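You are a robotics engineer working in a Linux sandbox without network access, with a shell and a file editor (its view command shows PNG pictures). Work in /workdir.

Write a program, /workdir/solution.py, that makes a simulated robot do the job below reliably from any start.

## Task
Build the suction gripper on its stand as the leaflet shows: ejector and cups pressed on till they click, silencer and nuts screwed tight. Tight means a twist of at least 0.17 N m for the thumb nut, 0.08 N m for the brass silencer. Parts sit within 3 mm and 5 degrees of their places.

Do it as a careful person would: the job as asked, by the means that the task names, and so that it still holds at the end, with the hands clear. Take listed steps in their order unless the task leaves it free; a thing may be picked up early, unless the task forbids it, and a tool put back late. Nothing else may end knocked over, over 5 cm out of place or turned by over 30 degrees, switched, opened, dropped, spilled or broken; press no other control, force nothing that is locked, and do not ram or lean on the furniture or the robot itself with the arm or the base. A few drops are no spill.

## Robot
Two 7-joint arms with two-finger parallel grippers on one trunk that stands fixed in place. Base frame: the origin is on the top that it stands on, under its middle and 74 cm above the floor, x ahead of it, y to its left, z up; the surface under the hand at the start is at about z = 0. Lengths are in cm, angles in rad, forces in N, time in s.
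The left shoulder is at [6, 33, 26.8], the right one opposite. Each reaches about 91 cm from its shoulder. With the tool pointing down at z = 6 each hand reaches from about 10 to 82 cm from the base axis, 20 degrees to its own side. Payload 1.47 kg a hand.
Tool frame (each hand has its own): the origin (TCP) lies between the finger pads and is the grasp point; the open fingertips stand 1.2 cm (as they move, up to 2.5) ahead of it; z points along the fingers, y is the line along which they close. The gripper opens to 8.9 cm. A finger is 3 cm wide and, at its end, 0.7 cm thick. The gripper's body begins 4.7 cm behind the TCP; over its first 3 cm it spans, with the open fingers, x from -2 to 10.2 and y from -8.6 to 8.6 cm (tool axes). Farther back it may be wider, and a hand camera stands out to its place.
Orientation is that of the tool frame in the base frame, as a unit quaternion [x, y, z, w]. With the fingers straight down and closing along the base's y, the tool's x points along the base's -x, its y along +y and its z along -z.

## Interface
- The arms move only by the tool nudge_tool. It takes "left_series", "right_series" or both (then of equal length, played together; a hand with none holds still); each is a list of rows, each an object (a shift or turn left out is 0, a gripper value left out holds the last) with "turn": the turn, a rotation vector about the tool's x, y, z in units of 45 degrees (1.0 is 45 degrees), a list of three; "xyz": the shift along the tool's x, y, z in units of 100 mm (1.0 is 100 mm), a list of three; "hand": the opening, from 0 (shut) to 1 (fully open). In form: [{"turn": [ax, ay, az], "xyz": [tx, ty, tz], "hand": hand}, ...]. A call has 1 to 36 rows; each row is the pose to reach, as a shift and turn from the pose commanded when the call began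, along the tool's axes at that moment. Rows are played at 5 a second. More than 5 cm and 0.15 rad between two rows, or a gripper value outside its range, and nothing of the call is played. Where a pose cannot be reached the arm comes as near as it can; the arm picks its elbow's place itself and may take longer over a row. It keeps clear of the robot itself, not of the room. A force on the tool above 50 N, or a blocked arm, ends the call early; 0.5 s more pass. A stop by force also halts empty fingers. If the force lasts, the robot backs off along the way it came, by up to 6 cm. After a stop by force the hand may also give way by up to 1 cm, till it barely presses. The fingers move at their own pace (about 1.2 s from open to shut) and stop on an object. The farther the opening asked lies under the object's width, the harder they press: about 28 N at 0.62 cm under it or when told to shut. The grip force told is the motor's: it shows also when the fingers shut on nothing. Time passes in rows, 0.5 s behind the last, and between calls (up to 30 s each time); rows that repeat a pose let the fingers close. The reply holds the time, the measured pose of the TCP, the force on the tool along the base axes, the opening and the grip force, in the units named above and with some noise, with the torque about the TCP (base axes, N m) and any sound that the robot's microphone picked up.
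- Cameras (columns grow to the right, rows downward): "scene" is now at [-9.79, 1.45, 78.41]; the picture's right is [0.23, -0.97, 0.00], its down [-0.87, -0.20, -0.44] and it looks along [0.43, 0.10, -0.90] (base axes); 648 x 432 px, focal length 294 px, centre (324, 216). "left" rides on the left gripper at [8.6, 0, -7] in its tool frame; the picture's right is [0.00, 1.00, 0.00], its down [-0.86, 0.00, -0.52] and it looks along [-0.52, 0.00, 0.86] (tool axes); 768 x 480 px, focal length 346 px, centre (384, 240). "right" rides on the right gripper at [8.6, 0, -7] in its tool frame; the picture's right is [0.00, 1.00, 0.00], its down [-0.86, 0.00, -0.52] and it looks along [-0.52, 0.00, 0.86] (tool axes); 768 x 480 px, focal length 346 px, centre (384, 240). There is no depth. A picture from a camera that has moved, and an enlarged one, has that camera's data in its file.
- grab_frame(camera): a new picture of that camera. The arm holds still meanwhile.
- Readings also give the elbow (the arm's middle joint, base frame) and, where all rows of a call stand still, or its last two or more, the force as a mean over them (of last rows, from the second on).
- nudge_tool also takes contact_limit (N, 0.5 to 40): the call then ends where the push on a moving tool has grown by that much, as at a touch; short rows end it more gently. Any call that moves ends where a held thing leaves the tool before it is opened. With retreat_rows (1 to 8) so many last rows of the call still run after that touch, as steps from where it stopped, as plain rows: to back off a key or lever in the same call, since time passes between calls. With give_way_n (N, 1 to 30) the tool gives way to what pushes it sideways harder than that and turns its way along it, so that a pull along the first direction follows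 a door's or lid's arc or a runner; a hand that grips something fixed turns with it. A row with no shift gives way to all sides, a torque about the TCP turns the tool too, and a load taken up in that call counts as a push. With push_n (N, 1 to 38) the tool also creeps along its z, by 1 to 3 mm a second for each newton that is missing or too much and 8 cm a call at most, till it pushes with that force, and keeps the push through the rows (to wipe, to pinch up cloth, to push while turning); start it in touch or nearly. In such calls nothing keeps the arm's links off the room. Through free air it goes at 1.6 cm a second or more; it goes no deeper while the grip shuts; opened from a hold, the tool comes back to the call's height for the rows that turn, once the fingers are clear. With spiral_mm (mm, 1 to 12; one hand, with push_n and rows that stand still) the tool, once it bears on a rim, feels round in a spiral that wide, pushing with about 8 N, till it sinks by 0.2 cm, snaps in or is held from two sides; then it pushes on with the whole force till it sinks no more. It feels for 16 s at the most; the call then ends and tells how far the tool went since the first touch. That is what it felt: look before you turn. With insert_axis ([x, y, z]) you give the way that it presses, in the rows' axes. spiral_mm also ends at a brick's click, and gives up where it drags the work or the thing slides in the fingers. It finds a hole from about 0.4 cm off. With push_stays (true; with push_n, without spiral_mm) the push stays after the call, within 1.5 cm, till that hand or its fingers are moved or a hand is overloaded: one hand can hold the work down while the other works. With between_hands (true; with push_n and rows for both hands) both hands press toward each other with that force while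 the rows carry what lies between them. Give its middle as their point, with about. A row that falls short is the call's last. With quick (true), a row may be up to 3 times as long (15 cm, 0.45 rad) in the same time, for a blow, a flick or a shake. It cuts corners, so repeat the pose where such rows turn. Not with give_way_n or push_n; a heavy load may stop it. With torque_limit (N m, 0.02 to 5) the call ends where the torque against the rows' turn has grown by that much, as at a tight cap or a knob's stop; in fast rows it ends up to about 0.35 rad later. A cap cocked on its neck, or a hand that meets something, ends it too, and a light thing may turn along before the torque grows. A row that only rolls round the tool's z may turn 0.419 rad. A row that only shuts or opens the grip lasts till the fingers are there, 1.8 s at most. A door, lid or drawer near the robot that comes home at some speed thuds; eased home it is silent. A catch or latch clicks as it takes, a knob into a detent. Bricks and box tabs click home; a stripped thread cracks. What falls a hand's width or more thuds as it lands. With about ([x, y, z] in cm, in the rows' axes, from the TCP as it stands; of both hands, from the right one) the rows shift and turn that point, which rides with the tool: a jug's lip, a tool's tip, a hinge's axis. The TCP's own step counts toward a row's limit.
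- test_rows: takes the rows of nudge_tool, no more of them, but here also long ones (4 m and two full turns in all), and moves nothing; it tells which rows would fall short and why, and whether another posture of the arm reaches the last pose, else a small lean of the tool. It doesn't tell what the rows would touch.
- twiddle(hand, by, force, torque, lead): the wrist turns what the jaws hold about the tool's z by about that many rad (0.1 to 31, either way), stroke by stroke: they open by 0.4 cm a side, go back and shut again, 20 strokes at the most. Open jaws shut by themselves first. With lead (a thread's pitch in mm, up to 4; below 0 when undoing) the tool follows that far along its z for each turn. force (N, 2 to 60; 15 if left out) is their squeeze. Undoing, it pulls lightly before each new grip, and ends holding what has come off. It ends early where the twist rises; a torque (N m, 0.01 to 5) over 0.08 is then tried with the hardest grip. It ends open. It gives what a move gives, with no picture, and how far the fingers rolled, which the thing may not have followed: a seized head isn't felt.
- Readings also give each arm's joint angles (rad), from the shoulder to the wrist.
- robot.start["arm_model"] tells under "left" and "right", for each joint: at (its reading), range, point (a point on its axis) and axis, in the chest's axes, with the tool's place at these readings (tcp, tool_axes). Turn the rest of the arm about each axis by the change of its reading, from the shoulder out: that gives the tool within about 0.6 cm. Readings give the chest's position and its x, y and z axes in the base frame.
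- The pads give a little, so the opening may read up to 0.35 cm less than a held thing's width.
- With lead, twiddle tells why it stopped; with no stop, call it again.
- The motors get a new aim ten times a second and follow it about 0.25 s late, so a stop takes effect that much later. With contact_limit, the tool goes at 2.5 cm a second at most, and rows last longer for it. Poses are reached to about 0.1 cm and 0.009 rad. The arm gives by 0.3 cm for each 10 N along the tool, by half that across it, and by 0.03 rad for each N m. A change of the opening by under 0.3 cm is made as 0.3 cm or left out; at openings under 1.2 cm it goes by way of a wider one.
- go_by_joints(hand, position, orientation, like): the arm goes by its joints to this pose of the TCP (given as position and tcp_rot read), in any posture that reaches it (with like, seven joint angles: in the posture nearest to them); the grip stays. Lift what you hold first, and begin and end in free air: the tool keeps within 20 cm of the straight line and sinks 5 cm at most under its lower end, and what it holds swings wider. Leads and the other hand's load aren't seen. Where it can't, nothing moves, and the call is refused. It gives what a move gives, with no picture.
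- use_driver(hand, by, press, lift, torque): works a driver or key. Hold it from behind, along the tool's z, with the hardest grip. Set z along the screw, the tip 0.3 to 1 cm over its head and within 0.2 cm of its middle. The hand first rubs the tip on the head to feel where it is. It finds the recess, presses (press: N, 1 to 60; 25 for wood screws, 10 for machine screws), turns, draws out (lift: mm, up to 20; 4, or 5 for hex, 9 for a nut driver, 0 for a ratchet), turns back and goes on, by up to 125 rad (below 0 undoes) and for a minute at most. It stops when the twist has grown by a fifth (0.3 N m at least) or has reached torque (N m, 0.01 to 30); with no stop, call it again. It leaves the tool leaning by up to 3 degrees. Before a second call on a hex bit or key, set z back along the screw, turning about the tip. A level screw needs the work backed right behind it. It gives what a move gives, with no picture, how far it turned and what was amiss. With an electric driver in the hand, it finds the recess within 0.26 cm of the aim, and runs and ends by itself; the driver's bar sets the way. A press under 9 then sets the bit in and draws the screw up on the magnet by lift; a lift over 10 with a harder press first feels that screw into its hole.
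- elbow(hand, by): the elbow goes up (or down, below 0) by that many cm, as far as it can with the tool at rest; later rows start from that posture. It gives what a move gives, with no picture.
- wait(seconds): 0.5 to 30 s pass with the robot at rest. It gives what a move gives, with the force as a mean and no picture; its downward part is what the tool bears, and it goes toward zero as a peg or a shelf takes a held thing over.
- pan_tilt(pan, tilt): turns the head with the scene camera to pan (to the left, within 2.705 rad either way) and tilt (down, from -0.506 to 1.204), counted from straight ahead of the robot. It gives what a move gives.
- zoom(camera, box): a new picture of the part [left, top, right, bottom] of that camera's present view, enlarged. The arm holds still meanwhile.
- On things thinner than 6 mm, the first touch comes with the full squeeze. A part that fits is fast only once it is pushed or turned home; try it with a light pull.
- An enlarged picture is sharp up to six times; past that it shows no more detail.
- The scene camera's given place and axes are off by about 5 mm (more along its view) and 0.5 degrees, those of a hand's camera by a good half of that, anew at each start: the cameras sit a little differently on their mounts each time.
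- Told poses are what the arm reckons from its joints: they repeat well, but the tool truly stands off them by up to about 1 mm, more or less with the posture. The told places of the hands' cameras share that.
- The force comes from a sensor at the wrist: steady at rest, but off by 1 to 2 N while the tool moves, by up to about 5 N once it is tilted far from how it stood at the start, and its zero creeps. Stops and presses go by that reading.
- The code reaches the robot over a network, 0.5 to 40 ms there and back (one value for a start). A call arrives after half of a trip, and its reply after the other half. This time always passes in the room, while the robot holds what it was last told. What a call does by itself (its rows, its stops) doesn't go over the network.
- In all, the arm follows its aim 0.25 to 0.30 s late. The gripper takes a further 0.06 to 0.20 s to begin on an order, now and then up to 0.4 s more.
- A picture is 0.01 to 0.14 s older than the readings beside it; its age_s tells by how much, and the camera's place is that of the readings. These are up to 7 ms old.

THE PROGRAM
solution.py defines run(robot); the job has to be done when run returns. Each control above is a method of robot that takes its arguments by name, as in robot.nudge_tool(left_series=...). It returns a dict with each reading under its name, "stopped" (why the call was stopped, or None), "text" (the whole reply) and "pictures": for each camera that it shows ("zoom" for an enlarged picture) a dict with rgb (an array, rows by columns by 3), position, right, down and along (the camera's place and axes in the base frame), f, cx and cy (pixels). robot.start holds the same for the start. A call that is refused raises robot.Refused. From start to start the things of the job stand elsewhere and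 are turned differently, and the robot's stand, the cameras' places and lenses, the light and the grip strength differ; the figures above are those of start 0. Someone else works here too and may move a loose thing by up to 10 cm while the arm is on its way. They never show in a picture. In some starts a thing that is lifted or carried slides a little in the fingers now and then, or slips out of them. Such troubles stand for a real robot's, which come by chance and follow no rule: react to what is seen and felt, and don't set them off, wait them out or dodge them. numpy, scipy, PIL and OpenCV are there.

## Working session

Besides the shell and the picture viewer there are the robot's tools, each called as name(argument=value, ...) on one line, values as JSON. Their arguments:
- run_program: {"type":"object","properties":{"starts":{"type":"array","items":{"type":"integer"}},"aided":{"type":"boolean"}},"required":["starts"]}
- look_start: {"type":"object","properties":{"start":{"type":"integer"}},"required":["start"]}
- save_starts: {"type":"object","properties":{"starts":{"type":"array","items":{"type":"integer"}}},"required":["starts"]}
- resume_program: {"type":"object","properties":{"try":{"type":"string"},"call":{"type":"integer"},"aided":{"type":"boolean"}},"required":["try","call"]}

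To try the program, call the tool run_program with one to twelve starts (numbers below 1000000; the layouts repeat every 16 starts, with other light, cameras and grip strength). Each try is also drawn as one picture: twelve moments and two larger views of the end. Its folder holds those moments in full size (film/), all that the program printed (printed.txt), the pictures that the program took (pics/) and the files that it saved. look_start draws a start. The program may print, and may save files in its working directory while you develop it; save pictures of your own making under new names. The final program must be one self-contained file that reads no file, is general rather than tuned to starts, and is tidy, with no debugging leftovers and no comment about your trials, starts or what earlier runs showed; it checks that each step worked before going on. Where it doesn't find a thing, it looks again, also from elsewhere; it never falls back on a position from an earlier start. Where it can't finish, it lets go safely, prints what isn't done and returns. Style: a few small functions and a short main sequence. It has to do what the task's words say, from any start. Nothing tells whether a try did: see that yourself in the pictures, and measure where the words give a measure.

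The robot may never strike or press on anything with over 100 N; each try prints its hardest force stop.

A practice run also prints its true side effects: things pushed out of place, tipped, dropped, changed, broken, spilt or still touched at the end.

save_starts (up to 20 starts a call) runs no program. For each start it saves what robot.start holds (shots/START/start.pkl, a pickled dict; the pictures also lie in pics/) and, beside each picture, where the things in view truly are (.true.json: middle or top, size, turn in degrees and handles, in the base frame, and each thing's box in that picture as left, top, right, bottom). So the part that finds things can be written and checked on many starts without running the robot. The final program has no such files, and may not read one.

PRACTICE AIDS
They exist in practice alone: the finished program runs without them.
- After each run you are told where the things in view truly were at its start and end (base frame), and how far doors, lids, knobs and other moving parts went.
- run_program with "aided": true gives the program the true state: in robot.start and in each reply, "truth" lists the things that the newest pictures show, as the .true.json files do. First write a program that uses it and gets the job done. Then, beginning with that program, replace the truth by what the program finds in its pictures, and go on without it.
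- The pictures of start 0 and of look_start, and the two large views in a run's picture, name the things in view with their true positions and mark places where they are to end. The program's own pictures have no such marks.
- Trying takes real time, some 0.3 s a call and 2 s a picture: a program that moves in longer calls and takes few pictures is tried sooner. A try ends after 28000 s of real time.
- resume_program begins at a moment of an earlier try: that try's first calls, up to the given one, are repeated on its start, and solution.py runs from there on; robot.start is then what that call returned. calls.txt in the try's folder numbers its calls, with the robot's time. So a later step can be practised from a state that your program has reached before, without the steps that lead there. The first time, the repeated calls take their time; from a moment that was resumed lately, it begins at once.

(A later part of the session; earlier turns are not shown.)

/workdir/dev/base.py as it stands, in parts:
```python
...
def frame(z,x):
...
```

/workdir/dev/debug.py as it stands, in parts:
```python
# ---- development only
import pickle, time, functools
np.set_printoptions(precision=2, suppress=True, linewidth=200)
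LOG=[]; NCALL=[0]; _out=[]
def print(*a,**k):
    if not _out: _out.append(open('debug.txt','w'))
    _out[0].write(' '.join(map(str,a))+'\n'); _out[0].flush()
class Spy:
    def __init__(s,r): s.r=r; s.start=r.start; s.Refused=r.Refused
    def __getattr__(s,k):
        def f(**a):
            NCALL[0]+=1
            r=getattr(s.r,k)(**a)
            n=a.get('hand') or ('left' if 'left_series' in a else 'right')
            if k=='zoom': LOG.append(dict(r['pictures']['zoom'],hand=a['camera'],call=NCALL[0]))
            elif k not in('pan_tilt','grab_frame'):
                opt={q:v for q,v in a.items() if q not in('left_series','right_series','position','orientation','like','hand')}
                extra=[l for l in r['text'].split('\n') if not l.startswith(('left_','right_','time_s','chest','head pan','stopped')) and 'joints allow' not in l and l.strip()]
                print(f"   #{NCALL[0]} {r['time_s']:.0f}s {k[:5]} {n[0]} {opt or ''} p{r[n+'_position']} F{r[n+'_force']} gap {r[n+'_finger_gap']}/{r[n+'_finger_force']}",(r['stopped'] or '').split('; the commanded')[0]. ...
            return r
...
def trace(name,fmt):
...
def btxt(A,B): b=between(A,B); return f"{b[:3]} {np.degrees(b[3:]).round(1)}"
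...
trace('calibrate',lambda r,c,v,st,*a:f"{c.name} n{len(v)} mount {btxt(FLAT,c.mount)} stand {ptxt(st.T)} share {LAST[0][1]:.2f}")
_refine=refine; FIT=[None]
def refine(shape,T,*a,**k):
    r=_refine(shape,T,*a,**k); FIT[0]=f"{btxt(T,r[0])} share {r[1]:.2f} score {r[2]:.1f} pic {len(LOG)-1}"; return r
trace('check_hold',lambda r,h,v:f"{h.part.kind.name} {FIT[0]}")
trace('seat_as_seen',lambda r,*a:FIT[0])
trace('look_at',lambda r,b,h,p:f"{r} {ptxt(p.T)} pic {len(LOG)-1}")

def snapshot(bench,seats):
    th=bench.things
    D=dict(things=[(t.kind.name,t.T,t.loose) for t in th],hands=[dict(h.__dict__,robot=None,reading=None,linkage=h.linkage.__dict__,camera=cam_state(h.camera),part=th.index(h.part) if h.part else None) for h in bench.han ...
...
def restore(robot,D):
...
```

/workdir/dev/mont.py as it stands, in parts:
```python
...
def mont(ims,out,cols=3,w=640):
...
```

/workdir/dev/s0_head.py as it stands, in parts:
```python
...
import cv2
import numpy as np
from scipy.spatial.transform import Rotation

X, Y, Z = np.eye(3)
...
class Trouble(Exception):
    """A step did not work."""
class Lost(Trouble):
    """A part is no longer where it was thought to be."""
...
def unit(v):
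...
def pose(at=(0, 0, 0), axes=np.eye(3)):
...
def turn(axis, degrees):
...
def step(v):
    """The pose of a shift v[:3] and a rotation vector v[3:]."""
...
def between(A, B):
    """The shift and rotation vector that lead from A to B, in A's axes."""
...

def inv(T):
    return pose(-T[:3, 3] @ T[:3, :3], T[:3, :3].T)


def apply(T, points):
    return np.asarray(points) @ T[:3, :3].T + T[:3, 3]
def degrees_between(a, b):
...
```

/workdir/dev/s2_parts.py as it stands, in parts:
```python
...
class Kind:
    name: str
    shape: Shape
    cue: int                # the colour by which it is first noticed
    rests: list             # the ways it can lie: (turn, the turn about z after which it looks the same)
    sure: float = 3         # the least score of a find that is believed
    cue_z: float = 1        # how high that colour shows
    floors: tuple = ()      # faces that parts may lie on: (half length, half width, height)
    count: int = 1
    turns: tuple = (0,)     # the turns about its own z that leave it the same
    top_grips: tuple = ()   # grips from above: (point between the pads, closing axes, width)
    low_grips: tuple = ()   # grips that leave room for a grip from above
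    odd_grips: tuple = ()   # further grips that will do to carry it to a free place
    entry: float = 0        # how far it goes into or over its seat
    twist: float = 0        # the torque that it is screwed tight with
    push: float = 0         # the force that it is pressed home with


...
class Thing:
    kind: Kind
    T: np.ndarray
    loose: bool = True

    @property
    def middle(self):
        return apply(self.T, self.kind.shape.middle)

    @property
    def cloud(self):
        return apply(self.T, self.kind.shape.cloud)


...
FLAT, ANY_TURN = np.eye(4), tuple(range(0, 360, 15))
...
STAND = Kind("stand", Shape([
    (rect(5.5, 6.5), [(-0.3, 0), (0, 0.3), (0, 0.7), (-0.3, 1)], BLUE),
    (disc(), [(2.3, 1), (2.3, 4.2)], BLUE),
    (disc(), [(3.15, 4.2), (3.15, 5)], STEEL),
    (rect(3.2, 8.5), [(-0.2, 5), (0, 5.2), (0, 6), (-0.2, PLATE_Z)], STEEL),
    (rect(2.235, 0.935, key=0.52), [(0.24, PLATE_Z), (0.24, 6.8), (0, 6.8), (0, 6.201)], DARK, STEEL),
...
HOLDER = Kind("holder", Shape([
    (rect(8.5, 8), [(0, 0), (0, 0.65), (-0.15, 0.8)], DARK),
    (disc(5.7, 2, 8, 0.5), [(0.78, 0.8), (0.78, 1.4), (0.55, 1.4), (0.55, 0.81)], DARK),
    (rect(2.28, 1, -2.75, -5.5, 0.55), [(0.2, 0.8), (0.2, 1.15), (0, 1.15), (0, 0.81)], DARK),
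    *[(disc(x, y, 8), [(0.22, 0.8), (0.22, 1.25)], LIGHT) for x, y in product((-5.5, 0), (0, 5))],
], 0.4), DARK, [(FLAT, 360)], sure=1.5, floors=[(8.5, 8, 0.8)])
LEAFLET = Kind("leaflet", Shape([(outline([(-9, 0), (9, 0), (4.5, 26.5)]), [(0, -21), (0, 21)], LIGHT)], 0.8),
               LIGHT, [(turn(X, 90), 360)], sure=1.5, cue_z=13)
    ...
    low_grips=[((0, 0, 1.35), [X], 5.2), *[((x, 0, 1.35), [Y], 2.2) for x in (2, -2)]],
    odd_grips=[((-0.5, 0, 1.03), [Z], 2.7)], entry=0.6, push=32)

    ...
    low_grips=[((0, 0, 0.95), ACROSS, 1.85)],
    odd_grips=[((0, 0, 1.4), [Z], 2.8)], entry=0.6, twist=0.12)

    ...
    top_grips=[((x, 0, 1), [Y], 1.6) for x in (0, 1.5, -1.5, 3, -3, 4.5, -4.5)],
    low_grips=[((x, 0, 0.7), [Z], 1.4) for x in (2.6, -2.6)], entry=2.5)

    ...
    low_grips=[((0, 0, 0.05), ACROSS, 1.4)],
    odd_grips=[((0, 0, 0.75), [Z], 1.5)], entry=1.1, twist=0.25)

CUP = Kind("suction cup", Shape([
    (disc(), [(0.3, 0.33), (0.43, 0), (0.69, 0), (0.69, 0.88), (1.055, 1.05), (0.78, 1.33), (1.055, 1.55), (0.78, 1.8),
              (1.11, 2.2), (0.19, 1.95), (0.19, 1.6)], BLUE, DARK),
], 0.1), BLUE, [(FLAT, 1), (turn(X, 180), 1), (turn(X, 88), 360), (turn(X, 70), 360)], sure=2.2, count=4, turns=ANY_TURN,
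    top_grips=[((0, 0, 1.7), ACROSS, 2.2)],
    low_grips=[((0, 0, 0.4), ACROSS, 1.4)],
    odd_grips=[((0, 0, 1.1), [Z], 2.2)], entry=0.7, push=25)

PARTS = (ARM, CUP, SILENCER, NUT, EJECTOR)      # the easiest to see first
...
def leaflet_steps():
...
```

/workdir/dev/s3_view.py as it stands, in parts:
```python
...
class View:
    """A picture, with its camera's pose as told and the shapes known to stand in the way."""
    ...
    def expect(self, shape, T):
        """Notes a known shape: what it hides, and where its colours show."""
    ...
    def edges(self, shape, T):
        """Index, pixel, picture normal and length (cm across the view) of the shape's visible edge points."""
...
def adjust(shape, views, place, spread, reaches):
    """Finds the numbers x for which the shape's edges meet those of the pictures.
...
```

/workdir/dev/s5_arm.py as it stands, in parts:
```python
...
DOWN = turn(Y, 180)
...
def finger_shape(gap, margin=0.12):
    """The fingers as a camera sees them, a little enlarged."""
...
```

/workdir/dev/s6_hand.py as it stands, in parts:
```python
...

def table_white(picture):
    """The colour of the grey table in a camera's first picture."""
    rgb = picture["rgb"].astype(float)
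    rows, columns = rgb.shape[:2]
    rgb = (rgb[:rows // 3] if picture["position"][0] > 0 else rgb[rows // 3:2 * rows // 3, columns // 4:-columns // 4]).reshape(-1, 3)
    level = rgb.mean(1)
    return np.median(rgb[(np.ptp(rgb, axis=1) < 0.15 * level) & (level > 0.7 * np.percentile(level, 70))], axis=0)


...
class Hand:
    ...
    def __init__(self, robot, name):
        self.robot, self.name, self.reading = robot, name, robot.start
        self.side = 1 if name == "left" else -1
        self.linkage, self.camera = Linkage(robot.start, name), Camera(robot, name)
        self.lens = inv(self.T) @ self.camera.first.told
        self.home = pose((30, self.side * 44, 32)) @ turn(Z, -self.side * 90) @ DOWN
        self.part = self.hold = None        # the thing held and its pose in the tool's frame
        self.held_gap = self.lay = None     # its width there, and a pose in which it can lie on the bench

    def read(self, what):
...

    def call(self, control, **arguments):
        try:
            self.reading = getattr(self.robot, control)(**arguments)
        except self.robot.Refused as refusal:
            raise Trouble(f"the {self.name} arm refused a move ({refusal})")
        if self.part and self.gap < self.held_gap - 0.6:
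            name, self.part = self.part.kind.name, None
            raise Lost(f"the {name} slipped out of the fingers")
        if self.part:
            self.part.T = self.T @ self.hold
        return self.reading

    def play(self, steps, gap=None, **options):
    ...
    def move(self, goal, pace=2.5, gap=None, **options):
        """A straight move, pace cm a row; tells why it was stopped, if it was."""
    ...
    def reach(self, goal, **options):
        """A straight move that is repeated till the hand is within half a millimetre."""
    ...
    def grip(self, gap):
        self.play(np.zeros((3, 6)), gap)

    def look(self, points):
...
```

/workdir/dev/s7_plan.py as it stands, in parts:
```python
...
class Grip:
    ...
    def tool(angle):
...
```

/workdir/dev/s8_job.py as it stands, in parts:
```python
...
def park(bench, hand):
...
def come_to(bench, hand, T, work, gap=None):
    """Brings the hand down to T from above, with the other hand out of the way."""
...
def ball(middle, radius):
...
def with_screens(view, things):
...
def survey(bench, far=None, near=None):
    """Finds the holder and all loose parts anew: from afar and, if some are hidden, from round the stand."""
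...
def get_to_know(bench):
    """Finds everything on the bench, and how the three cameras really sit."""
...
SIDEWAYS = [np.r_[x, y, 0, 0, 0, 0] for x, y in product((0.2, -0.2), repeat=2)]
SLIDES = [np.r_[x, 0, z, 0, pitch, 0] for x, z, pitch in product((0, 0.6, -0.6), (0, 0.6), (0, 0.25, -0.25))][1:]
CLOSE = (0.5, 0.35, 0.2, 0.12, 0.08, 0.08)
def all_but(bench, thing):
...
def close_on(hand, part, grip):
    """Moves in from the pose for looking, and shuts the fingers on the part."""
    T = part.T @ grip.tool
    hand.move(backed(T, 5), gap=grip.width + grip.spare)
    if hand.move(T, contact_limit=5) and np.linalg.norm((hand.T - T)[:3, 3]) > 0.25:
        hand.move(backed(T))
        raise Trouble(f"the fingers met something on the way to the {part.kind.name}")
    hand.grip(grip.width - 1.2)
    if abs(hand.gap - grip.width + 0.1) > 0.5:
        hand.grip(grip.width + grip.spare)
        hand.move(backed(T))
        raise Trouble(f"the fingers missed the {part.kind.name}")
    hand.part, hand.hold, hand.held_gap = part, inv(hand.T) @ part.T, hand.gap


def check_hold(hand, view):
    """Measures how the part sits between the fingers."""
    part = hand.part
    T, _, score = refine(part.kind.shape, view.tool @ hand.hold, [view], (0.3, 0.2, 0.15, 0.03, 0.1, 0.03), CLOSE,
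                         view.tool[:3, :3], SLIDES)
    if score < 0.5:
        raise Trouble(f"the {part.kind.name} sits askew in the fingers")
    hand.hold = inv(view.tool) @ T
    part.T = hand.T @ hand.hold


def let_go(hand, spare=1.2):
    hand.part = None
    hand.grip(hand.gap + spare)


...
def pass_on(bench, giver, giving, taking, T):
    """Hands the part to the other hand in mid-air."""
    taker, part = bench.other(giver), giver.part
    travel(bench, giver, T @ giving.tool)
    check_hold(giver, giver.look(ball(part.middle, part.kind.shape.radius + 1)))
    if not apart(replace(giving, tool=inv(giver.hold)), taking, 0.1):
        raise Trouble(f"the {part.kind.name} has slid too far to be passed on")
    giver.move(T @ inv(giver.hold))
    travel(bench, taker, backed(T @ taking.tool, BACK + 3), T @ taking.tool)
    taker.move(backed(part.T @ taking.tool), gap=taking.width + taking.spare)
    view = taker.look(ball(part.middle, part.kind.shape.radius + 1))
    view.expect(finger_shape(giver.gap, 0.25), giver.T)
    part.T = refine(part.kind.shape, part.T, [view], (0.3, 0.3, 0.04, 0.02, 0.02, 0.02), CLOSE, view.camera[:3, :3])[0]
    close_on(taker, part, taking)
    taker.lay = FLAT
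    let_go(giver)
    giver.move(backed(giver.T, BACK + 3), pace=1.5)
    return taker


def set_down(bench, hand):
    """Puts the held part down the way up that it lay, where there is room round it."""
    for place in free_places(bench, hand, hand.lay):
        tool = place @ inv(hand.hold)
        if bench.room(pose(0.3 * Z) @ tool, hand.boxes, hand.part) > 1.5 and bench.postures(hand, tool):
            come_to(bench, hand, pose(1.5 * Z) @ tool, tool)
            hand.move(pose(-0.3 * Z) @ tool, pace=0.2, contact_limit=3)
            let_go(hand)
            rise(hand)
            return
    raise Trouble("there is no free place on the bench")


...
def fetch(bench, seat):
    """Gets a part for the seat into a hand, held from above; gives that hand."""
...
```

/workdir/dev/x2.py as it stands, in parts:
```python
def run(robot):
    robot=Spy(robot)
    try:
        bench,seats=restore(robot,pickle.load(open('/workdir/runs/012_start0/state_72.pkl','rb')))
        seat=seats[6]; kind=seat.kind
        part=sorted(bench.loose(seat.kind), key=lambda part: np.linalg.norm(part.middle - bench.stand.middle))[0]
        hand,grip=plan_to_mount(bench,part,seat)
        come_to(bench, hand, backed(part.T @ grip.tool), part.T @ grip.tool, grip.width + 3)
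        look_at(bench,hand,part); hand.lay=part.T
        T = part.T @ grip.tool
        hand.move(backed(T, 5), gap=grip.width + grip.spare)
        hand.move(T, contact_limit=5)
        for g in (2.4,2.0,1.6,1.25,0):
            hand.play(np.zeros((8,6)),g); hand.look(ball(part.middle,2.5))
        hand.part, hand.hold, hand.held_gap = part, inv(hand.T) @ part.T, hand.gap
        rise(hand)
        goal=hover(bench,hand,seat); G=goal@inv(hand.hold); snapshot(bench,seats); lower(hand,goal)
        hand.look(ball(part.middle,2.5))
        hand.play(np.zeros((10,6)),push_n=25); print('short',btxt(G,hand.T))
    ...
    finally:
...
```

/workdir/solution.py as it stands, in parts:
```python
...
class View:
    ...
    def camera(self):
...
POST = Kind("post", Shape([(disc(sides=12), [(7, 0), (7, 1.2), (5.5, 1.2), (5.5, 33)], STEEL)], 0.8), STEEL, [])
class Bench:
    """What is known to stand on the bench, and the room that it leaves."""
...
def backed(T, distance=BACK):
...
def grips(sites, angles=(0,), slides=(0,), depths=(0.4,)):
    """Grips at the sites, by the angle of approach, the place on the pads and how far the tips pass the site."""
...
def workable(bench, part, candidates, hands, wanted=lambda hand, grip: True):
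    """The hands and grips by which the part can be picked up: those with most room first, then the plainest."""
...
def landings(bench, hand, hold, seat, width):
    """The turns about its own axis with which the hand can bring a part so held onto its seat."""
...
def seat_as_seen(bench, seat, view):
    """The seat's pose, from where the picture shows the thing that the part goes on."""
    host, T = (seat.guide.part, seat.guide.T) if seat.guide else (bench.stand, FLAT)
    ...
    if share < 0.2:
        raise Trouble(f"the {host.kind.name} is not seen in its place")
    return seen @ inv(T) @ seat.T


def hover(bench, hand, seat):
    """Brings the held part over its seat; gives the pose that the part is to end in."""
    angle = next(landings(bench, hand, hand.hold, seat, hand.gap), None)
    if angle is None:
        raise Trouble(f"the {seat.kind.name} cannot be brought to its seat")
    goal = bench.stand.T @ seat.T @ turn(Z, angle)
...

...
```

resume_program(try="012_start0", call=72)

```text
start 0: the program ran to its end; ended at 356 s after 31 calls; force stops 0; side effects: none; picture: runs/013_start0/film.png
truly, at the start (base frame, cm): cup arm middle [37.7, 8.7, 2.6], turned -132.0 degrees; cup arm middle [24.1, 31.0, 2.6], turned -68.0 degrees; thumb nut middle [33.5, 27.9, 0.8], turned -10.0 degrees; suction cup middle [32.0, -13.0, 1.9], turned -66.0 degrees; suction cup middle [10.5, 15.3, 1.1], turned 26.0 degrees; thumb nut middle [41.3, 31.3, 0.8], turned -90.0 degrees; suction cup middle [28.8, 2.4, 1.1], turned 91.0 degrees; suction cup middle [42.5, -3.6, 1.1], turned -107.0 degrees; vacuum ejector middle [13.1, 5.8, 1.1], turned -116.0 degrees; brass silencer middle [25.0, -22.9, 0.8], turned 144.0 degrees; leaflet middle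 [57.2, 23.6, 13.3], turned -82.0 degrees; cup holder middle [27.0, -7.5, 0.7], turned -90.0 degrees
truly, at the end (base frame, cm): cup arm middle [25.1, 21.4, 8.7], turned 90.0 degrees; cup arm middle [24.1, 31.0, 2.6], turned -68.0 degrees; thumb nut middle [25.0, 21.4, 8.3], turned -85.0 degrees; suction cup middle [32.0, -13.0, 1.9], turned -66.0 degrees; suction cup middle [10.5, 15.3, 1.1], turned 26.0 degrees; thumb nut middle [41.3, 31.3, 0.8], turned -90.0 degrees; suction cup middle [6.5, 16.9, 1.0], turned -161.0 degrees; suction cup middle [42.5, -3.6, 1.1], turned -107.0 degrees; vacuum ejector middle [13.1, 5.8, 1.1], turned -116.0 degrees; brass silencer middle [25.0, -22.9, 0.8], turned 144.0 degrees; leaflet middle [57.2, 23.6, 13.3], turned -82.0 degrees; cup holder middle [27.0, -7.5, 0.7], turned -90.0 degrees
```

```bash
cd /workdir; cut -c1-420 runs/013_start0/debug.txt; python3 dev/mont.py runs/013_start0/log.pkl "range(1,10)" 3 640
```

```text
   #73 308s nudge l  p[24.93, 21.36, 17.97] F[0.4, -0.3, -0.4] gap 3.45/0.1  
   #74 313s go_by l  p[28.88, 2.45, 17.94] F[0.6, 0.0, -0.6] gap 3.45/0.0  
   #75 317s nudge l {'contact_limit': 8} p[28.97, 2.54, 10.82] F[0.1, -0.3, -0.3] gap 5.16/0.0  
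find: suction cup 8.4 [28.8  2.4  1.1] t0 (1.2s)
look_at: True [28.84  2.39 -0.  ] yaw 1.2 tilt 0.1 pic 0 (1.3s)
   #77 319s nudge l  p[28.88, 2.36, 8.77] F[0.0, -0.2, -0.3] gap 3.75/0.0  
   #78 322s nudge l {'contact_limit': 5} p[28.8, 2.41, 3.8] F[0.2, 0.0, -0.8] gap 3.75/0.0  
   #79 325s nudge l  p[28.8, 2.42, 3.8] F[0.3, -0.1, -0.7] gap 2.37/0.0  
   #81 327s nudge l  p[28.8, 2.41, 3.82] F[0.2, -0.2, -0.3] gap 2.04/1.7  
   #83 330s nudge l  p[28.8, 2.41, 3.82] F[0.2, -0.1, -0.6] gap 1.77/6.9  
   #85 332s nudge l  p[28.79, 2.42, 3.82] F[0.1, -0.2, -0.8] gap 1.65/12.5  
   #87 334s nudge l  p[28.8, 2.42, 3.82] F[0.3, -0.1, -0.7] gap 1.47/27.7  
   #89 338s nudge l  p[28.89, 2.46, 19.32] F[0.1, -0.2, -0.5] gap 1.47/27.9  
   #90 340s go_by l  p[30.0, 21.47, 19.34] F[0.9, -0.5, -0.4] gap 1.47/28.5  
   #91 342s nudge l {'contact_limit': 8} p[29.93, 21.5, 16.59] F[0.0, -0.1, -0.2] gap 1.47/27.9  
check_hold: suction cup [ 0.14 -0.57 -0.6 ] [-1.6 -0.4  0. ] share 0.29 score 0.7 pic 6 (0.2s)
seat_as_seen: [ 0.03 -0.12  0.  ] [-0.   0.  -0.3] share 0.42 score 1.1 pic 6 (0.3s)
   #93 344s nudge l  p[29.63, 21.52, 15.95] F[0.4, -0.4, -0.3] gap 1.47/27.6  
   #94 345s nudge l  p[29.65, 21.63, 15.95] F[0.5, -0.2, -0.5] gap 1.47/27.8  
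   #95 346s nudge l  p[29.65, 21.63, 15.95] F[0.6, -0.3, -0.3] gap 1.47/28.2  
   #96 347s nudge l  p[29.55, 21.51, 15.95] F[0.4, -0.3, -0.9] gap 1.47/27.9  
   #97 350s nudge l {'contact_limit': 4} p[29.66, 21.5, 15.15] F[0.5, 0.3, -0.1] gap 1.47/27.7 stopped in row 10 (left hand): TOUCH 
short [-0.07 -0.04 -0.11] [-0.1 -0.2  0.1]
   #99 352s nudge l {'push_n': 25} p[29.75, 21.46, 15.09] F[-6.8, 2.9, 24.4] gap 1.47/27.9  
short [-0.17 -0.03 -0.05] [-0.2 -0.4  0.2]
   #101 354s nudge l  p[29.75, 21.47, 15.1] F[0.7, -0.2, -0.2] gap 3.48/0.0  heard: thud
   #102 356s nudge l  p[29.71, 21.49, 18.95] F[0.5, 0.1, -0.6] gap 3.48/0.0  
AFTER suction cup [-0.    0.   -0.02] [ 0.  0. -0.] share 0.06 score -5.3 pic 9
```

View /workdir/pics/m.png

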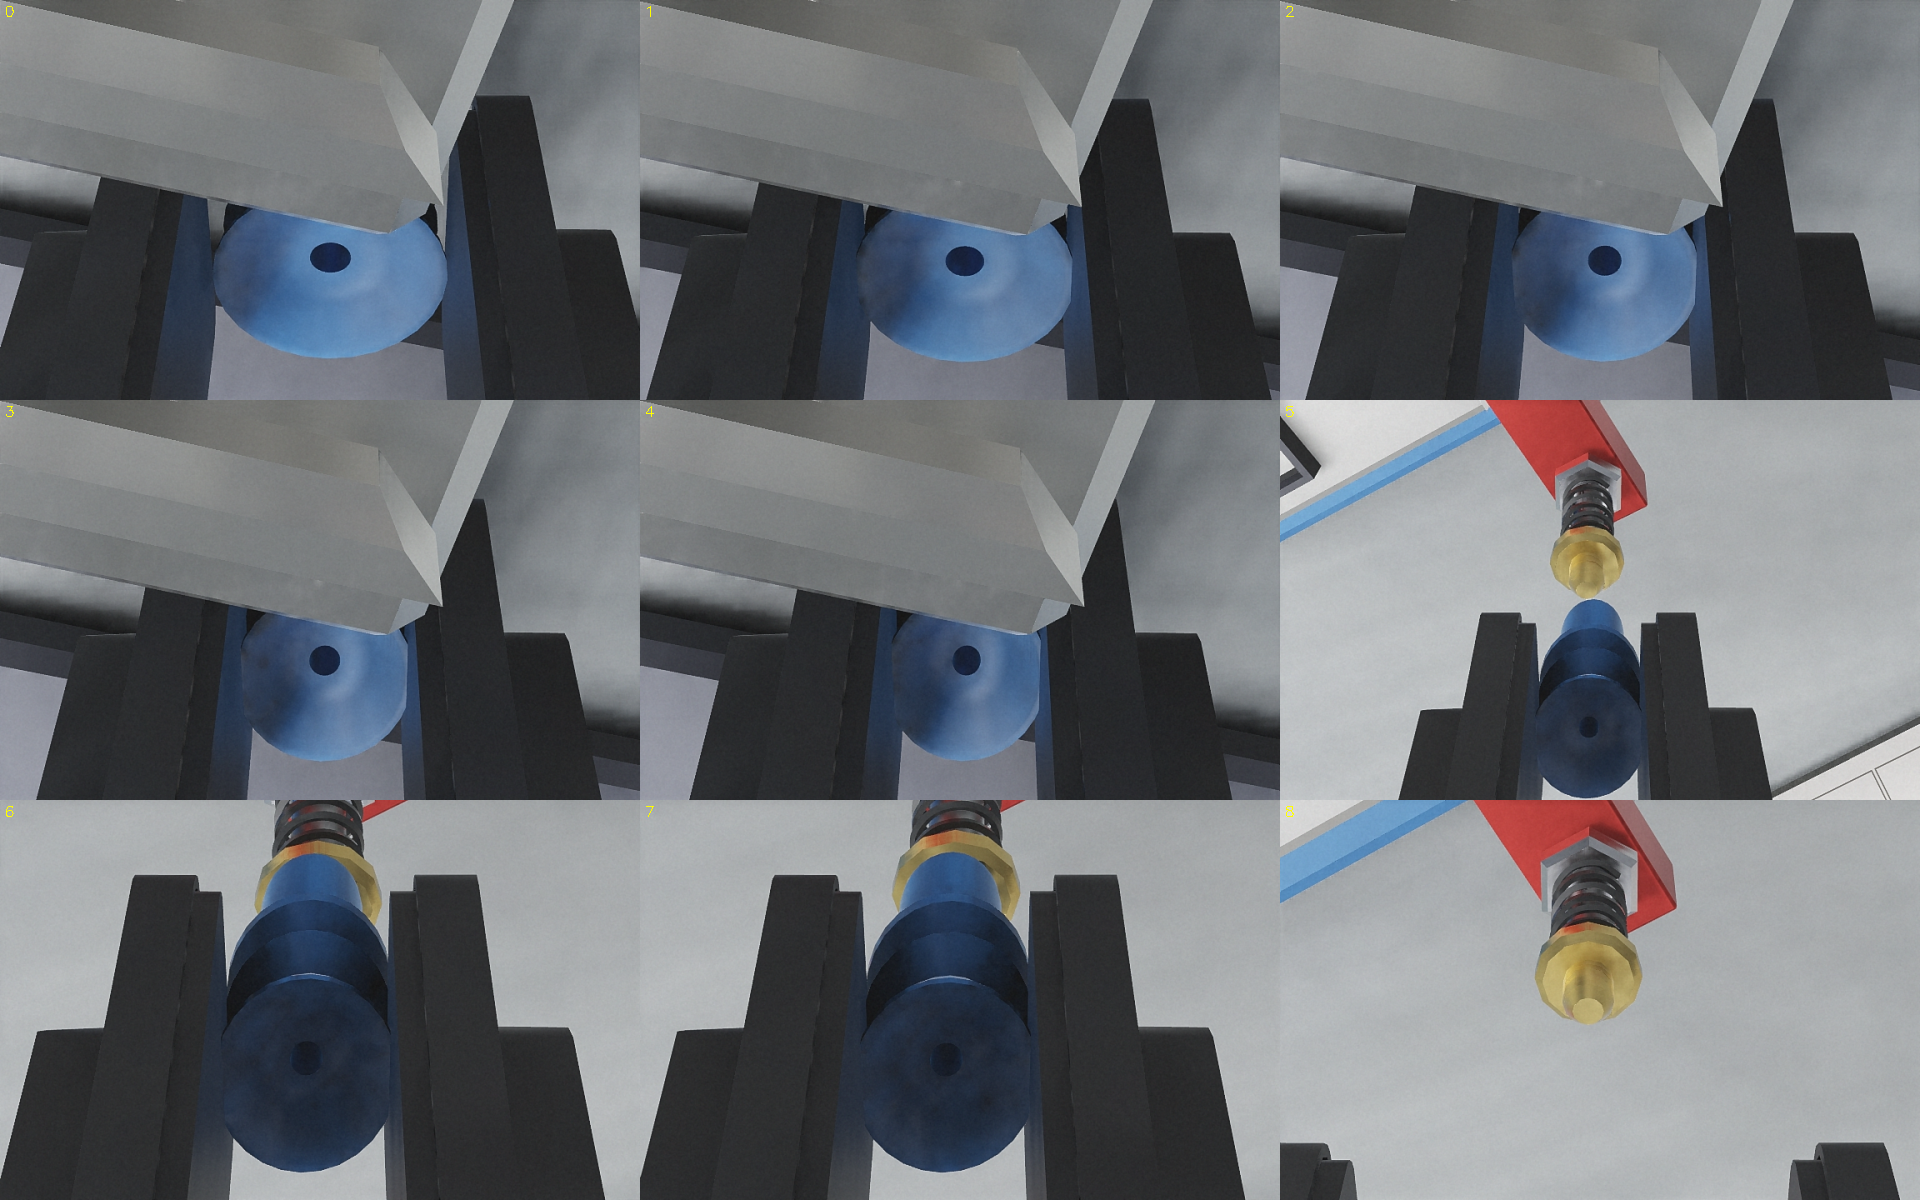

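```bash
cd /workdir/dev; cat > c5.py <<'EOF'
from lib import *
import lib
inv=lib.inv=np.linalg.inv
L=pickle.load(open('/workdir/runs/013_start0/log.pkl','rb'))
D=pickle.load(open('/workdir/runs/012_start0/state_72.pkl','rb'))
h=D['hands'][0]; cam=h['camera']
ims=[]
for k,gap in ((1,2.37),(2,2.04),(3,1.77),(4,1.65),(5,1.47),(6,1.47),(7,1.47),(8,1.47)):
    v=View(L[k],cam['white'],cam['mount']); tool=v.told@inv(h['lens'])
    v.expect(finger_shape(gap,.03),tool)
    if k<6: v.expect(STAND.shape,D['things'][4][1])
    T0=tool@pose((0,0,3.81))@DOWN
    s0=min(1,(gap+.08)/2.2)
    def place(x): return [inv(v.camera)@T0@pose(1.1*Z)@step(x)@np.diag([1+x[6],s0+x[7],1+x[8],1])@pose(-1.1*Z)]
    x,share,sur=adjust(CUP.shape,[v],place,np.array([.1,.1,.03,.01,.01,.001,.2,.1,.001]),(.3,.2,.12,.08,.06,.06))
    print(k,gap,x[:3],np.degrees(x[3:6]),'sx %.3f sy %.3f sz %.3f'%(1+x[6],s0+x[7],1+x[8]),'w %.2f'%(2.22*(s0+x[7])),share)
    im=np.ascontiguousarray(np.clip(v.rgb*260,0,255).astype(np.uint8))
    for u,w in v.edges(CUP.shape,place(x)[0])[1]: cv2.circle(im,(int(round(u)),int(round(w))),1,(255,255,0))
    ims.append(im)
mont(ims[2:],'/workdir/pics/m.png',3,640)
EOF
OMP_NUM_THREADS=1 timeout 300 python3 c5.py
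```

```text
1 2.37 [0.   0.02 0.  ] [-0.04  0.   -0.  ] sx 1.003 sy 0.997 sz 1.000 w 2.21 0.6969953726376868
2 2.04 [-0.   -0.02 -0.  ] [ 0.01 -0.   -0.  ] sx 1.002 sy 0.940 sz 1.000 w 2.09 0.6704679528524109
3 1.77 [-0.01 -0.02 -0.  ] [-0.03 -0.   -0.  ] sx 0.998 sy 0.817 sz 1.000 w 1.81 0.6049882956714849
4 1.65 [-0.   -0.02 -0.  ] [-0.03 -0.   -0.  ] sx 0.996 sy 0.751 sz 1.000 w 1.67 0.473370526460359
5 1.47 [-0.   -0.02 -0.  ] [-0. -0. -0.] sx 0.993 sy 0.689 sz 1.000 w 1.53 0.4472586029346784
6 1.47 [0.01 0.01 0.  ] [ 0.04 -0.05 -0.  ] sx 1.019 sy 0.696 sz 1.000 w 1.55 0.5160256018254051
7 1.47 [-0.    0.01 -0.  ] [ 0.03 -0.06 -0.  ] sx 1.002 sy 0.696 sz 1.000 w 1.54 0.5086173783043745
8 1.47 [-0.01 -0.   -0.  ] [ 0.05  0.01 -0.  ] sx 1.000 sy 0.688 sz 1.000 w 1.53 0.4973225655163546
```

View /workdir/pics/m.png

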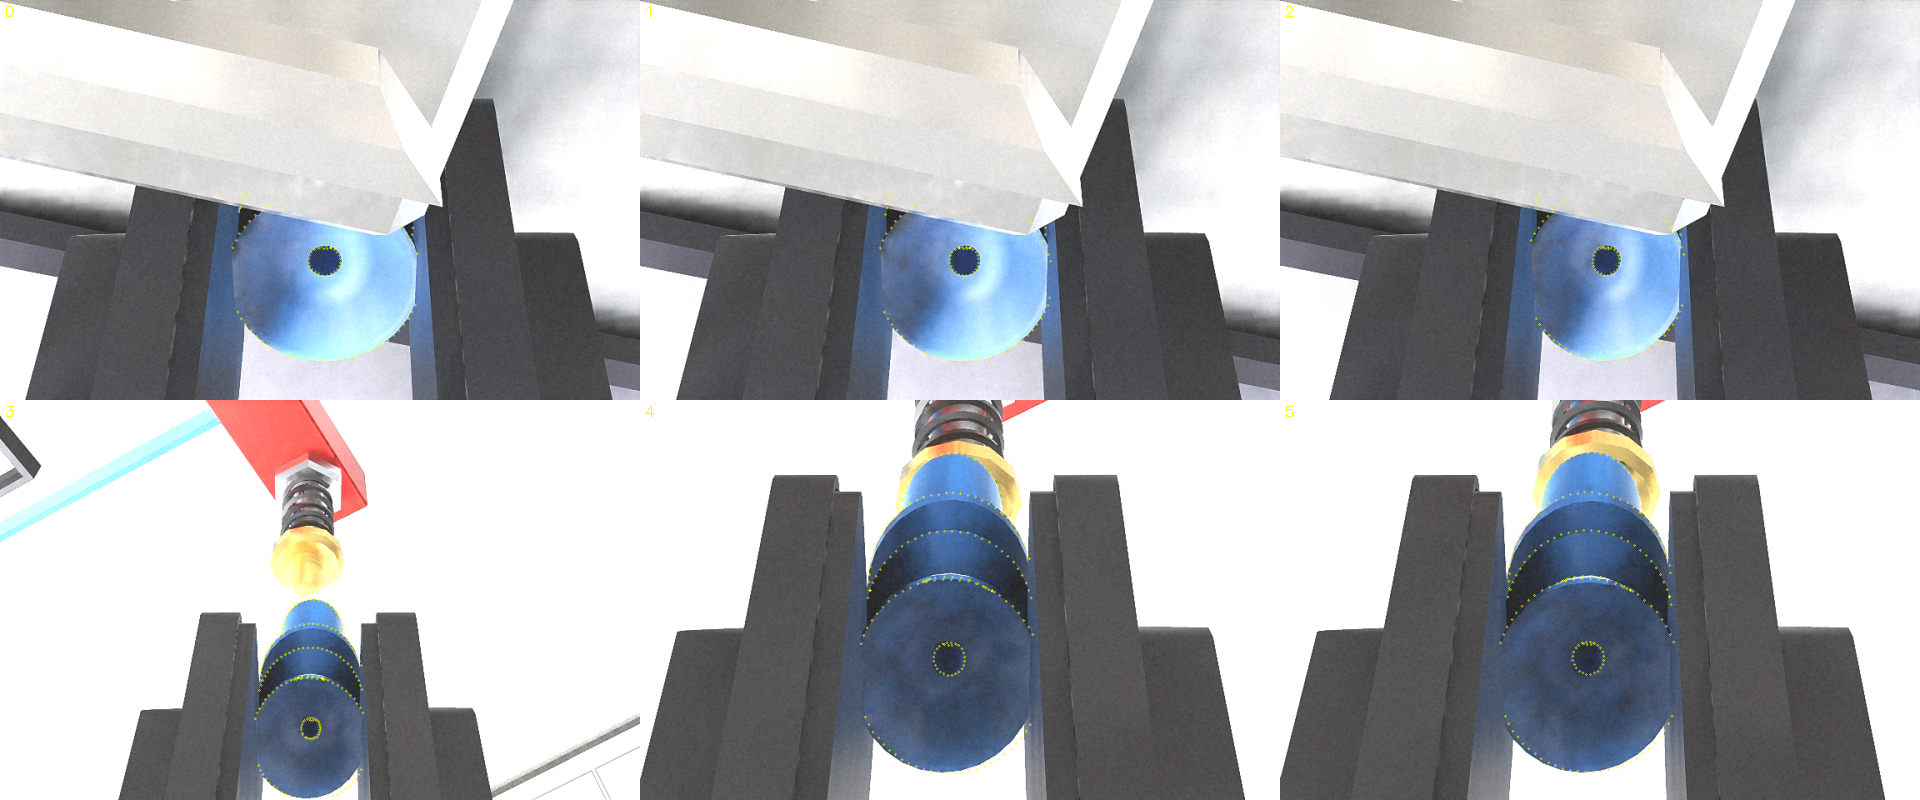

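```bash
cd /workdir/dev; python3 - <<'EOF'
import re
def sub(f,a,b,n=1):
    s=open(f).read(); assert s.count(a)>=1,(f,a); assert n==0 or s.count(a)==n,(f,a,s.count(a)); open(f,'w').write(s.replace(a,b))
sub('s0_head.py','''def inv(T):
    return pose(-T[:3, 3] @ T[:3, :3], T[:3, :3].T)


''','')
sub('s0_head.py','import numpy as np\n','import numpy as np\nfrom numpy.linalg import inv\n')
sub('s2_parts.py','''    twist: float = 0        # the torque''','''    proud: float = 0        # how far it may stand above its place once it has entered
    give: float = 0         # how far it may squash in a grip
    twist: float = 0        # the torque''')
sub('s2_parts.py','entry=0.6, push=32','entry=0.6, proud=0.35, push=32')
sub('s2_parts.py','entry=0.6, twist=0.12','entry=0.6, proud=0.46, twist=0.12')
sub('s2_parts.py','entry=2.5)','entry=2.5, proud=0.2)')
sub('s2_parts.py','entry=1.1, twist=0.25','entry=1.1, proud=0.8, twist=0.25')
sub('s2_parts.py','entry=0.7, push=25','entry=0.7, proud=0.5, give=0.8, push=25')
sub('s2_parts.py','first\n\n\n\n','first\n\n\n')
sub('s6_hand.py','''        self.held_gap = self.lay = None     # its width there, and a pose in which it can lie on the bench
''','''        self.width = self.lay = None        # its width there, and a pose in which it can lie on the bench
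        self.heard = ""
''')
sub('s6_hand.py','''    def call(self, control, **arguments):''','''    @property
    def squash(self):
        """How the fingers flatten the held part, in its own frame."""
        kind, across = self.part.kind, self.hold[1, :3]
        loss = np.clip(self.width - self.gap - 0.05, 0, kind.give) / self.width
        return pose(kind.shape.middle, np.eye(3) - loss * np.outer(across, across)) @ pose(-kind.shape.middle)

    def call(self, control, **arguments):''')
sub('s6_hand.py','''        if self.part and self.gap < self.held_gap - 0.6:''','''        self.heard += str(self.reading.get("heard", ""))
        if self.part and self.gap < 0.3:''')
sub('s8_job.py','''    hand.grip(grip.width - 1.2)
    if abs(hand.gap - grip.width + 0.1) > 0.5:''','''    hand.grip(0)
    if not max(0.3, grip.width - part.kind.give - 0.6) < hand.gap < grip.width + 0.4:''')
sub('s8_job.py','hand.part, hand.hold, hand.held_gap = part, inv(hand.T) @ part.T, hand.gap','hand.part, hand.hold, hand.width = part, inv(hand.T) @ part.T, grip.width')
sub('s8_job.py','''    part = hand.part
    T, _, score = refine(part.kind.shape, view.tool @ hand.hold, [view], (0.3, 0.2, 0.15, 0.03, 0.1, 0.03), CLOSE,
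                         view.tool[:3, :3], SLIDES)''','''    part = hand.part
    T, _, score = refine(part.kind.shape, view.tool @ hand.hold @ hand.squash, [view], (0.3, 0.2, 0.15, 0.03, 0.1, 0.03), CLOSE,
                         view.tool[:3, :3], SLIDES)''')
sub('s8_job.py','hand.hold = inv(view.tool) @ T\n','hand.hold = inv(view.tool) @ T @ inv(hand.squash)\n')
sub('s8_job.py','''def let_go(hand, spare=1.2):
    hand.part = None
    hand.grip(hand.gap + spare)''','''def let_go(hand):
    hand.part = None
    hand.grip(hand.width + 1.2)''')
sub('s8_job.py','''    part.T = refine(part.kind.shape, part.T, [view], (0.3, 0.3, 0.04, 0.02, 0.02, 0.02), CLOSE, view.camera[:3, :3])[0]
''','''    seen = refine(part.kind.shape, part.T @ giver.squash, [view], (0.3, 0.3, 0.04, 0.02, 0.02, 0.02), CLOSE, view.camera[:3, :3])[0]
    part.T = seen @ inv(giver.squash)
''')
sub('s8_job.py','''            come_to(bench, hand, pose(1.5 * Z) @ tool, tool)
            hand.move(pose(-0.3 * Z) @ tool, pace=0.2, contact_limit=3)''','''            come_to(bench, hand, pose(3 * Z) @ tool, tool)
            hand.move(pose(-0.3 * Z) @ tool, pace=0.2, contact_limit=3)''')
EOF
cat > s9_mount.py <<'EOF'


# ---------------------------------------------------------------- mounting

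RAISED = [np.r_[0, 0, z, 0, 0, 0] for z in (0.5, 1)]


def seat_as_seen(bench, seat, view):
    """The seat's pose, from where the picture shows the thing that the part goes on."""
    host, T = (seat.guide.part, seat.guide.T) if seat.guide else (bench.stand, FLAT)
    view = with_screens(view, all_but(bench, host))
    seen, share, _ = refine(host.kind.shape, bench.stand.T @ T, [view], (0.3, 0.3, 0.03, 0.001, 0.001, 0.02), CLOSE, nudges=SIDEWAYS)
    if share < 0.2:
        raise Trouble(f"the {host.kind.name} is not seen in its place")
    return seen @ inv(T) @ seat.T


def is_on(part, goal, above):
    """Whether the part stands straight at the goal or no more than so far above it."""
    off = (part.T - goal)[:3, 3]
    return np.linalg.norm(off[:2]) < 0.3 and -0.3 < off[2] < above and degrees_between(part.T[:3, 2], Z) < 5


def hover(bench, hand, seat):
    """Brings the held part over its seat; gives the pose that the part is to end in."""
    angle = next(landings(bench, hand, hand.hold, seat, hand.width), None)
    if angle is None:
        raise Trouble(f"the {seat.kind.name} cannot be brought to its seat")
    goal = bench.stand.T @ seat.T @ turn(Z, angle)
    come_to(bench, hand, pose((seat.kind.entry + 1.5) * Z) @ goal @ inv(hand.hold), goal @ inv(hand.hold))
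    view = hand.look(np.r_[hand.part.cloud, ball(goal[:3, 3], 3.5)])
    check_hold(hand, view)
    return seat_as_seen(bench, seat, view) @ turn(Z, angle)


def lower(hand, goal):
    """Lowers the held part and, if it catches, feels for the way in; tells whether it has entered."""
    part, tool = hand.part, goal @ inv(hand.hold)
    hand.reach(pose((part.kind.entry + 0.2) * Z) @ tool, pace=0.5)
    hand.move(pose(-0.4 * Z) @ tool, pace=0.12, contact_limit=4)
    if (part.T - goal)[2, 3] > part.kind.proud:
        hand.play(STILL, push_n=8, spiral_mm=4, insert_axis=list(-hand.T[2, :3]))
        check_hold(hand, hand.look(ball(part.middle, part.kind.shape.radius + 1)))
    return is_on(part, goal, part.kind.proud)


def put_on(bench, hand, seat):
    """Sets the held part on its seat; gives the pose that it is to end in."""
    for _ in range(3):
        goal = hover(bench, hand, seat)
        seat.part = hand.part
        if lower(hand, goal):
            return goal
    raise Trouble(f"the {seat.kind.name} does not go onto its seat")


def press(hand):
    """Pushes the held part home, till it clicks or withstands a light pull."""
    kind = hand.part.kind
    for force in (kind.push, 38):
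        hand.play(np.zeros((10, 6)), push_n=force, insert_axis=list(-hand.T[2, :3]))
        if "snap" in hand.heard or "click" in hand.heard:
            return
    hand.move(hand.T)
    if not hand.move(pose(0.8 * Z) @ hand.T, pace=0.04, contact_limit=3):
        raise Trouble(f"the {kind.name} did not click")


def screw(hand):
    """Turns the held part tight, with the hand set on its axis."""
    kind, height = hand.part.kind, next(grips(hand.part.kind.top_grips)).tool[2, 3]
    across = unit(hand.T[:3, 1] * (1, 1, 0))
    centred = pose(hand.part.T[:3, 3] + height * Z, np.c_[np.cross(Z, across), across, -Z])
    if np.linalg.norm(between(hand.T, centred) / (0.2, 0.2, 0.3, 0.04, 0.04, 1)) > 1:
        let_go(hand)
        hand.reach(centred, pace=0.5)
    hand.part = None
    for _ in range(5):
        stopped = hand.call("twiddle", hand=hand.name, by=31, torque=kind.twist, lead=1.0)["stopped"]
        if stopped or (centred - hand.T)[2, 3] > kind.proud + 0.3:
            break
    if "torque asked for" not in str(stopped):
        raise Trouble(f"the {kind.name} did not get tight")


def look_on_seat(bench, hand, seat, goal):
    """Measures how the part stands on its seat."""
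    part = seat.part
    view = with_screens(hand.look(ball(goal[:3, 3], part.kind.shape.radius + 2.5)), all_but(bench, part))
    part.T, _, score = refine(part.kind.shape, goal, [view], (0.15, 0.15, 0.3, 0.03, 0.03, 0.03), CLOSE, nudges=RAISED)
    if score < 1:
        seat.part = None
        raise Lost(f"the {part.kind.name} is not on its seat")


def grip_again(bench, seat):
    """Takes hold of the part that was left on its seat; gives the hand."""
    part = seat.part
    part.T = bench.stand.T @ seat.T
    for hand, grip in workable(bench, part, grips(part.kind.top_grips[:3]), bench.hands):
        come_to(bench, hand, backed(part.T @ grip.tool), part.T @ grip.tool, grip.width + 3)
        look_on_seat(bench, hand, seat, part.T)
        close_on(hand, part, grip)
        hand.lay = FLAT
        return hand
    raise Trouble(f"there is no room to grip the {part.kind.name} on its seat")


def mount(bench, seat):
    """One step of the leaflet: fetches the part, sets it on, makes it fast and looks at the result."""
    hand = grip_again(bench, seat) if seat.part else fetch(bench, seat)
    part, goal, hand.heard = hand.part, bench.stand.T @ seat.T, ""
    if not is_on(part, goal, part.kind.proud):
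        goal = put_on(bench, hand, seat)
    if part.kind.push:
        press(hand)
    if part.kind.twist:
        screw(hand)
    else:
        let_go(hand)
    hand.move(backed(hand.T, 5), pace=1)
    look_on_seat(bench, hand, seat, goal)
    if not is_on(part, goal, 0.3):
        raise Trouble(f"the {part.kind.name} does not sit in its place")
    part.T, part.loose = bench.stand.T @ seat.T, False


# ---------------------------------------------------------------- the job

def free_hands(bench, seats):
    for hand in bench.hands:
        if hand.part:
            for seat in seats:
                seat.part = None if seat.part is hand.part else seat.part
            set_down(bench, hand)


def keep_trying(bench, seats, task, *arguments):
    """Does the task; after a setback it frees the hands, looks over the bench and starts on it again."""
    for bench.setbacks in range(TRIES):
        try:
            if bench.setbacks:
                free_hands(bench, seats)
                if not any(seat.part and seat.part.loose for seat in seats):
                    survey(bench)
            return task(bench, *arguments)
        except Trouble as trouble:
            print(f"Setback: {trouble}.")
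    raise Trouble("too many setbacks")


def run(robot):
    bench, seats = Bench(robot), leaflet_steps()
    try:
        get_to_know(bench)
        keep_trying(bench, seats, clear_round_stand, seats)
        for seat in seats:
            keep_trying(bench, seats, mount, seat)
    except Trouble as trouble:
        print(f"Stopped: {trouble}.")
    for hand in bench.hands:
        park(bench, hand)
    left = [seat.kind.name for seat in seats if not seat.part or seat.part.loose]
    print("Not mounted: " + ", ".join(left) if left else "The suction gripper is built.")
EOF
python3 - <<'EOF'
def sub(f,a,b,n=1):
    s=open(f).read(); assert s.count(a)>=1,(f,a); assert n==0 or s.count(a)==n,(f,a,s.count(a)); open(f,'w').write(s.replace(a,b))
sub('/workdir/dev/s9_mount.py','RAISED = [','TRIES = 8\nRAISED = [')
sub('/workdir/dev/s6_hand.py','self.play(np.zeros((3, 6)), gap)','self.play(STILL, gap)')
sub('/workdir/dev/s6_hand.py','def table_white','STILL = np.zeros((3, 6))\n\n\ndef table_white')
sub('/workdir/dev/debug.py','''_refine=refine; FIT=[None]
def refine(shape,T,*a,**k):
    r=_refine(shape,T,*a,**k); FIT[0]=f"{btxt(T,r[0])} share {r[1]:.2f} score {r[2]:.1f} pic {len(LOG)-1}"; return r''','''_refine=refine; FIT=[None]
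def refine(shape,T,views,spread,reaches,axes=np.eye(3),nudges=()):
    r=_refine(shape,T,views,spread,reaches,axes,nudges)
    if len(nudges) or reaches is CLOSE:
        F=pose(apply(T,shape.middle),axes); FIT[0]=f"{btxt(FLAT,inv(F)@r[0]@inv(T)@F)} share {r[1]:.2f} score {r[2]:.1f} pic {len(LOG)-1}"
        FITS.append(dict(kind=[k.name for k in (*PARTS,STAND) if k.shape is shape][0],T=T,pic=len(LOG)-1,spread=spread,axes=axes,nudges=nudges,res=r,camera=views[0].camera,mount=views[0].mount,tool=getattr(views[0],'tool',None),
            screens=[(([k.name for k in (*PARTS,STAND,HOLDER,LEAFLET,POST) if k.shape is s] or [s.__dict__])[0],W) for s,W in views[0].screens]))
    return r
FITS=[]''')
sub('/workdir/dev/debug.py',"trace('look_at'","trace('look_on_seat',lambda r,*a:FIT[0])\ntrace('lower',lambda r,h,g:f'{r} off {(h.part.T-g)[:3,3]}')\ntrace('look_at'")
sub('/workdir/dev/debug.py','''    _out[0].write(' '.join(map(str,a))+'\\n'); _out[0].flush()''','''    _out[0].write(' '.join(map(str,a))+'\\n'); _out[0].flush()
    if str(a[0]).startswith(('Setback','Stopped','Not mounted','The suction')): builtins.print(f'#{NCALL[0]}',*a)''')
sub('/workdir/dev/debug.py','import pickle, time, functools','import pickle, time, functools, builtins')
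sub('/workdir/dev/debug.py',"opt={q:v for q,v in a.items() if q not in('left_series',","opt={q:v for q,v in a.items() if q not in('insert_axis','left_series',")
s=open('/workdir/dev/debug.py').read()
s+='''
_keep=keep_trying; BENCH=[None]
def keep_trying(bench,seats,task,*a):
    BENCH[0]=bench; print('=====',task.__name__,getattr(getattr(a[0],'kind',None),'name','')); snapshot(bench,seats); return _keep(bench,seats,task,*a)
def dump():
    b=BENCH[0]; pickle.dump(LOG,open('log.pkl','wb'))
    pickle.dump(dict(fits=FITS,white=b and {c.name:c.white for c in (b.head,*[h.camera for h in b.hands])}),open('fits.pkl','wb'))
_run=run
def run(robot):
    try: _run(Spy(robot))
    finally: dump()
'''
open('/workdir/dev/debug.py','w').write(s)
EOF
cat > x2.py <<'EOF'

def run(robot):
    robot=Spy(robot)
    try:
        bench,seats=restore(robot,pickle.load(open('/workdir/runs/012_start0/state_72.pkl','rb'))); BENCH[0]=bench
        for h in bench.hands: h.heard=''
        mount(bench,seats[6])
        print([k for k in bench.hands[0].reading])
        hand=grip_again(bench,seats[6]); hand.heard=''
        hand.move(pose(0.8 * Z) @ hand.T, pace=0.04, contact_limit=3)
        hand.move(hand.T)
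        let_go(hand); hand.move(backed(hand.T, 5), pace=1)
        look_on_seat(bench,hand,seats[6],bench.stand.T@seats[6].T)
        keep_trying(bench,seats,mount,seats[7])
    finally: dump()
EOF
cat s[0-9]_*.py debug.py x2.py > ../solution.py; python3 -c "import ast;ast.parse(open('/workdir/solution.py').read())"
```

```text
(no output)
```

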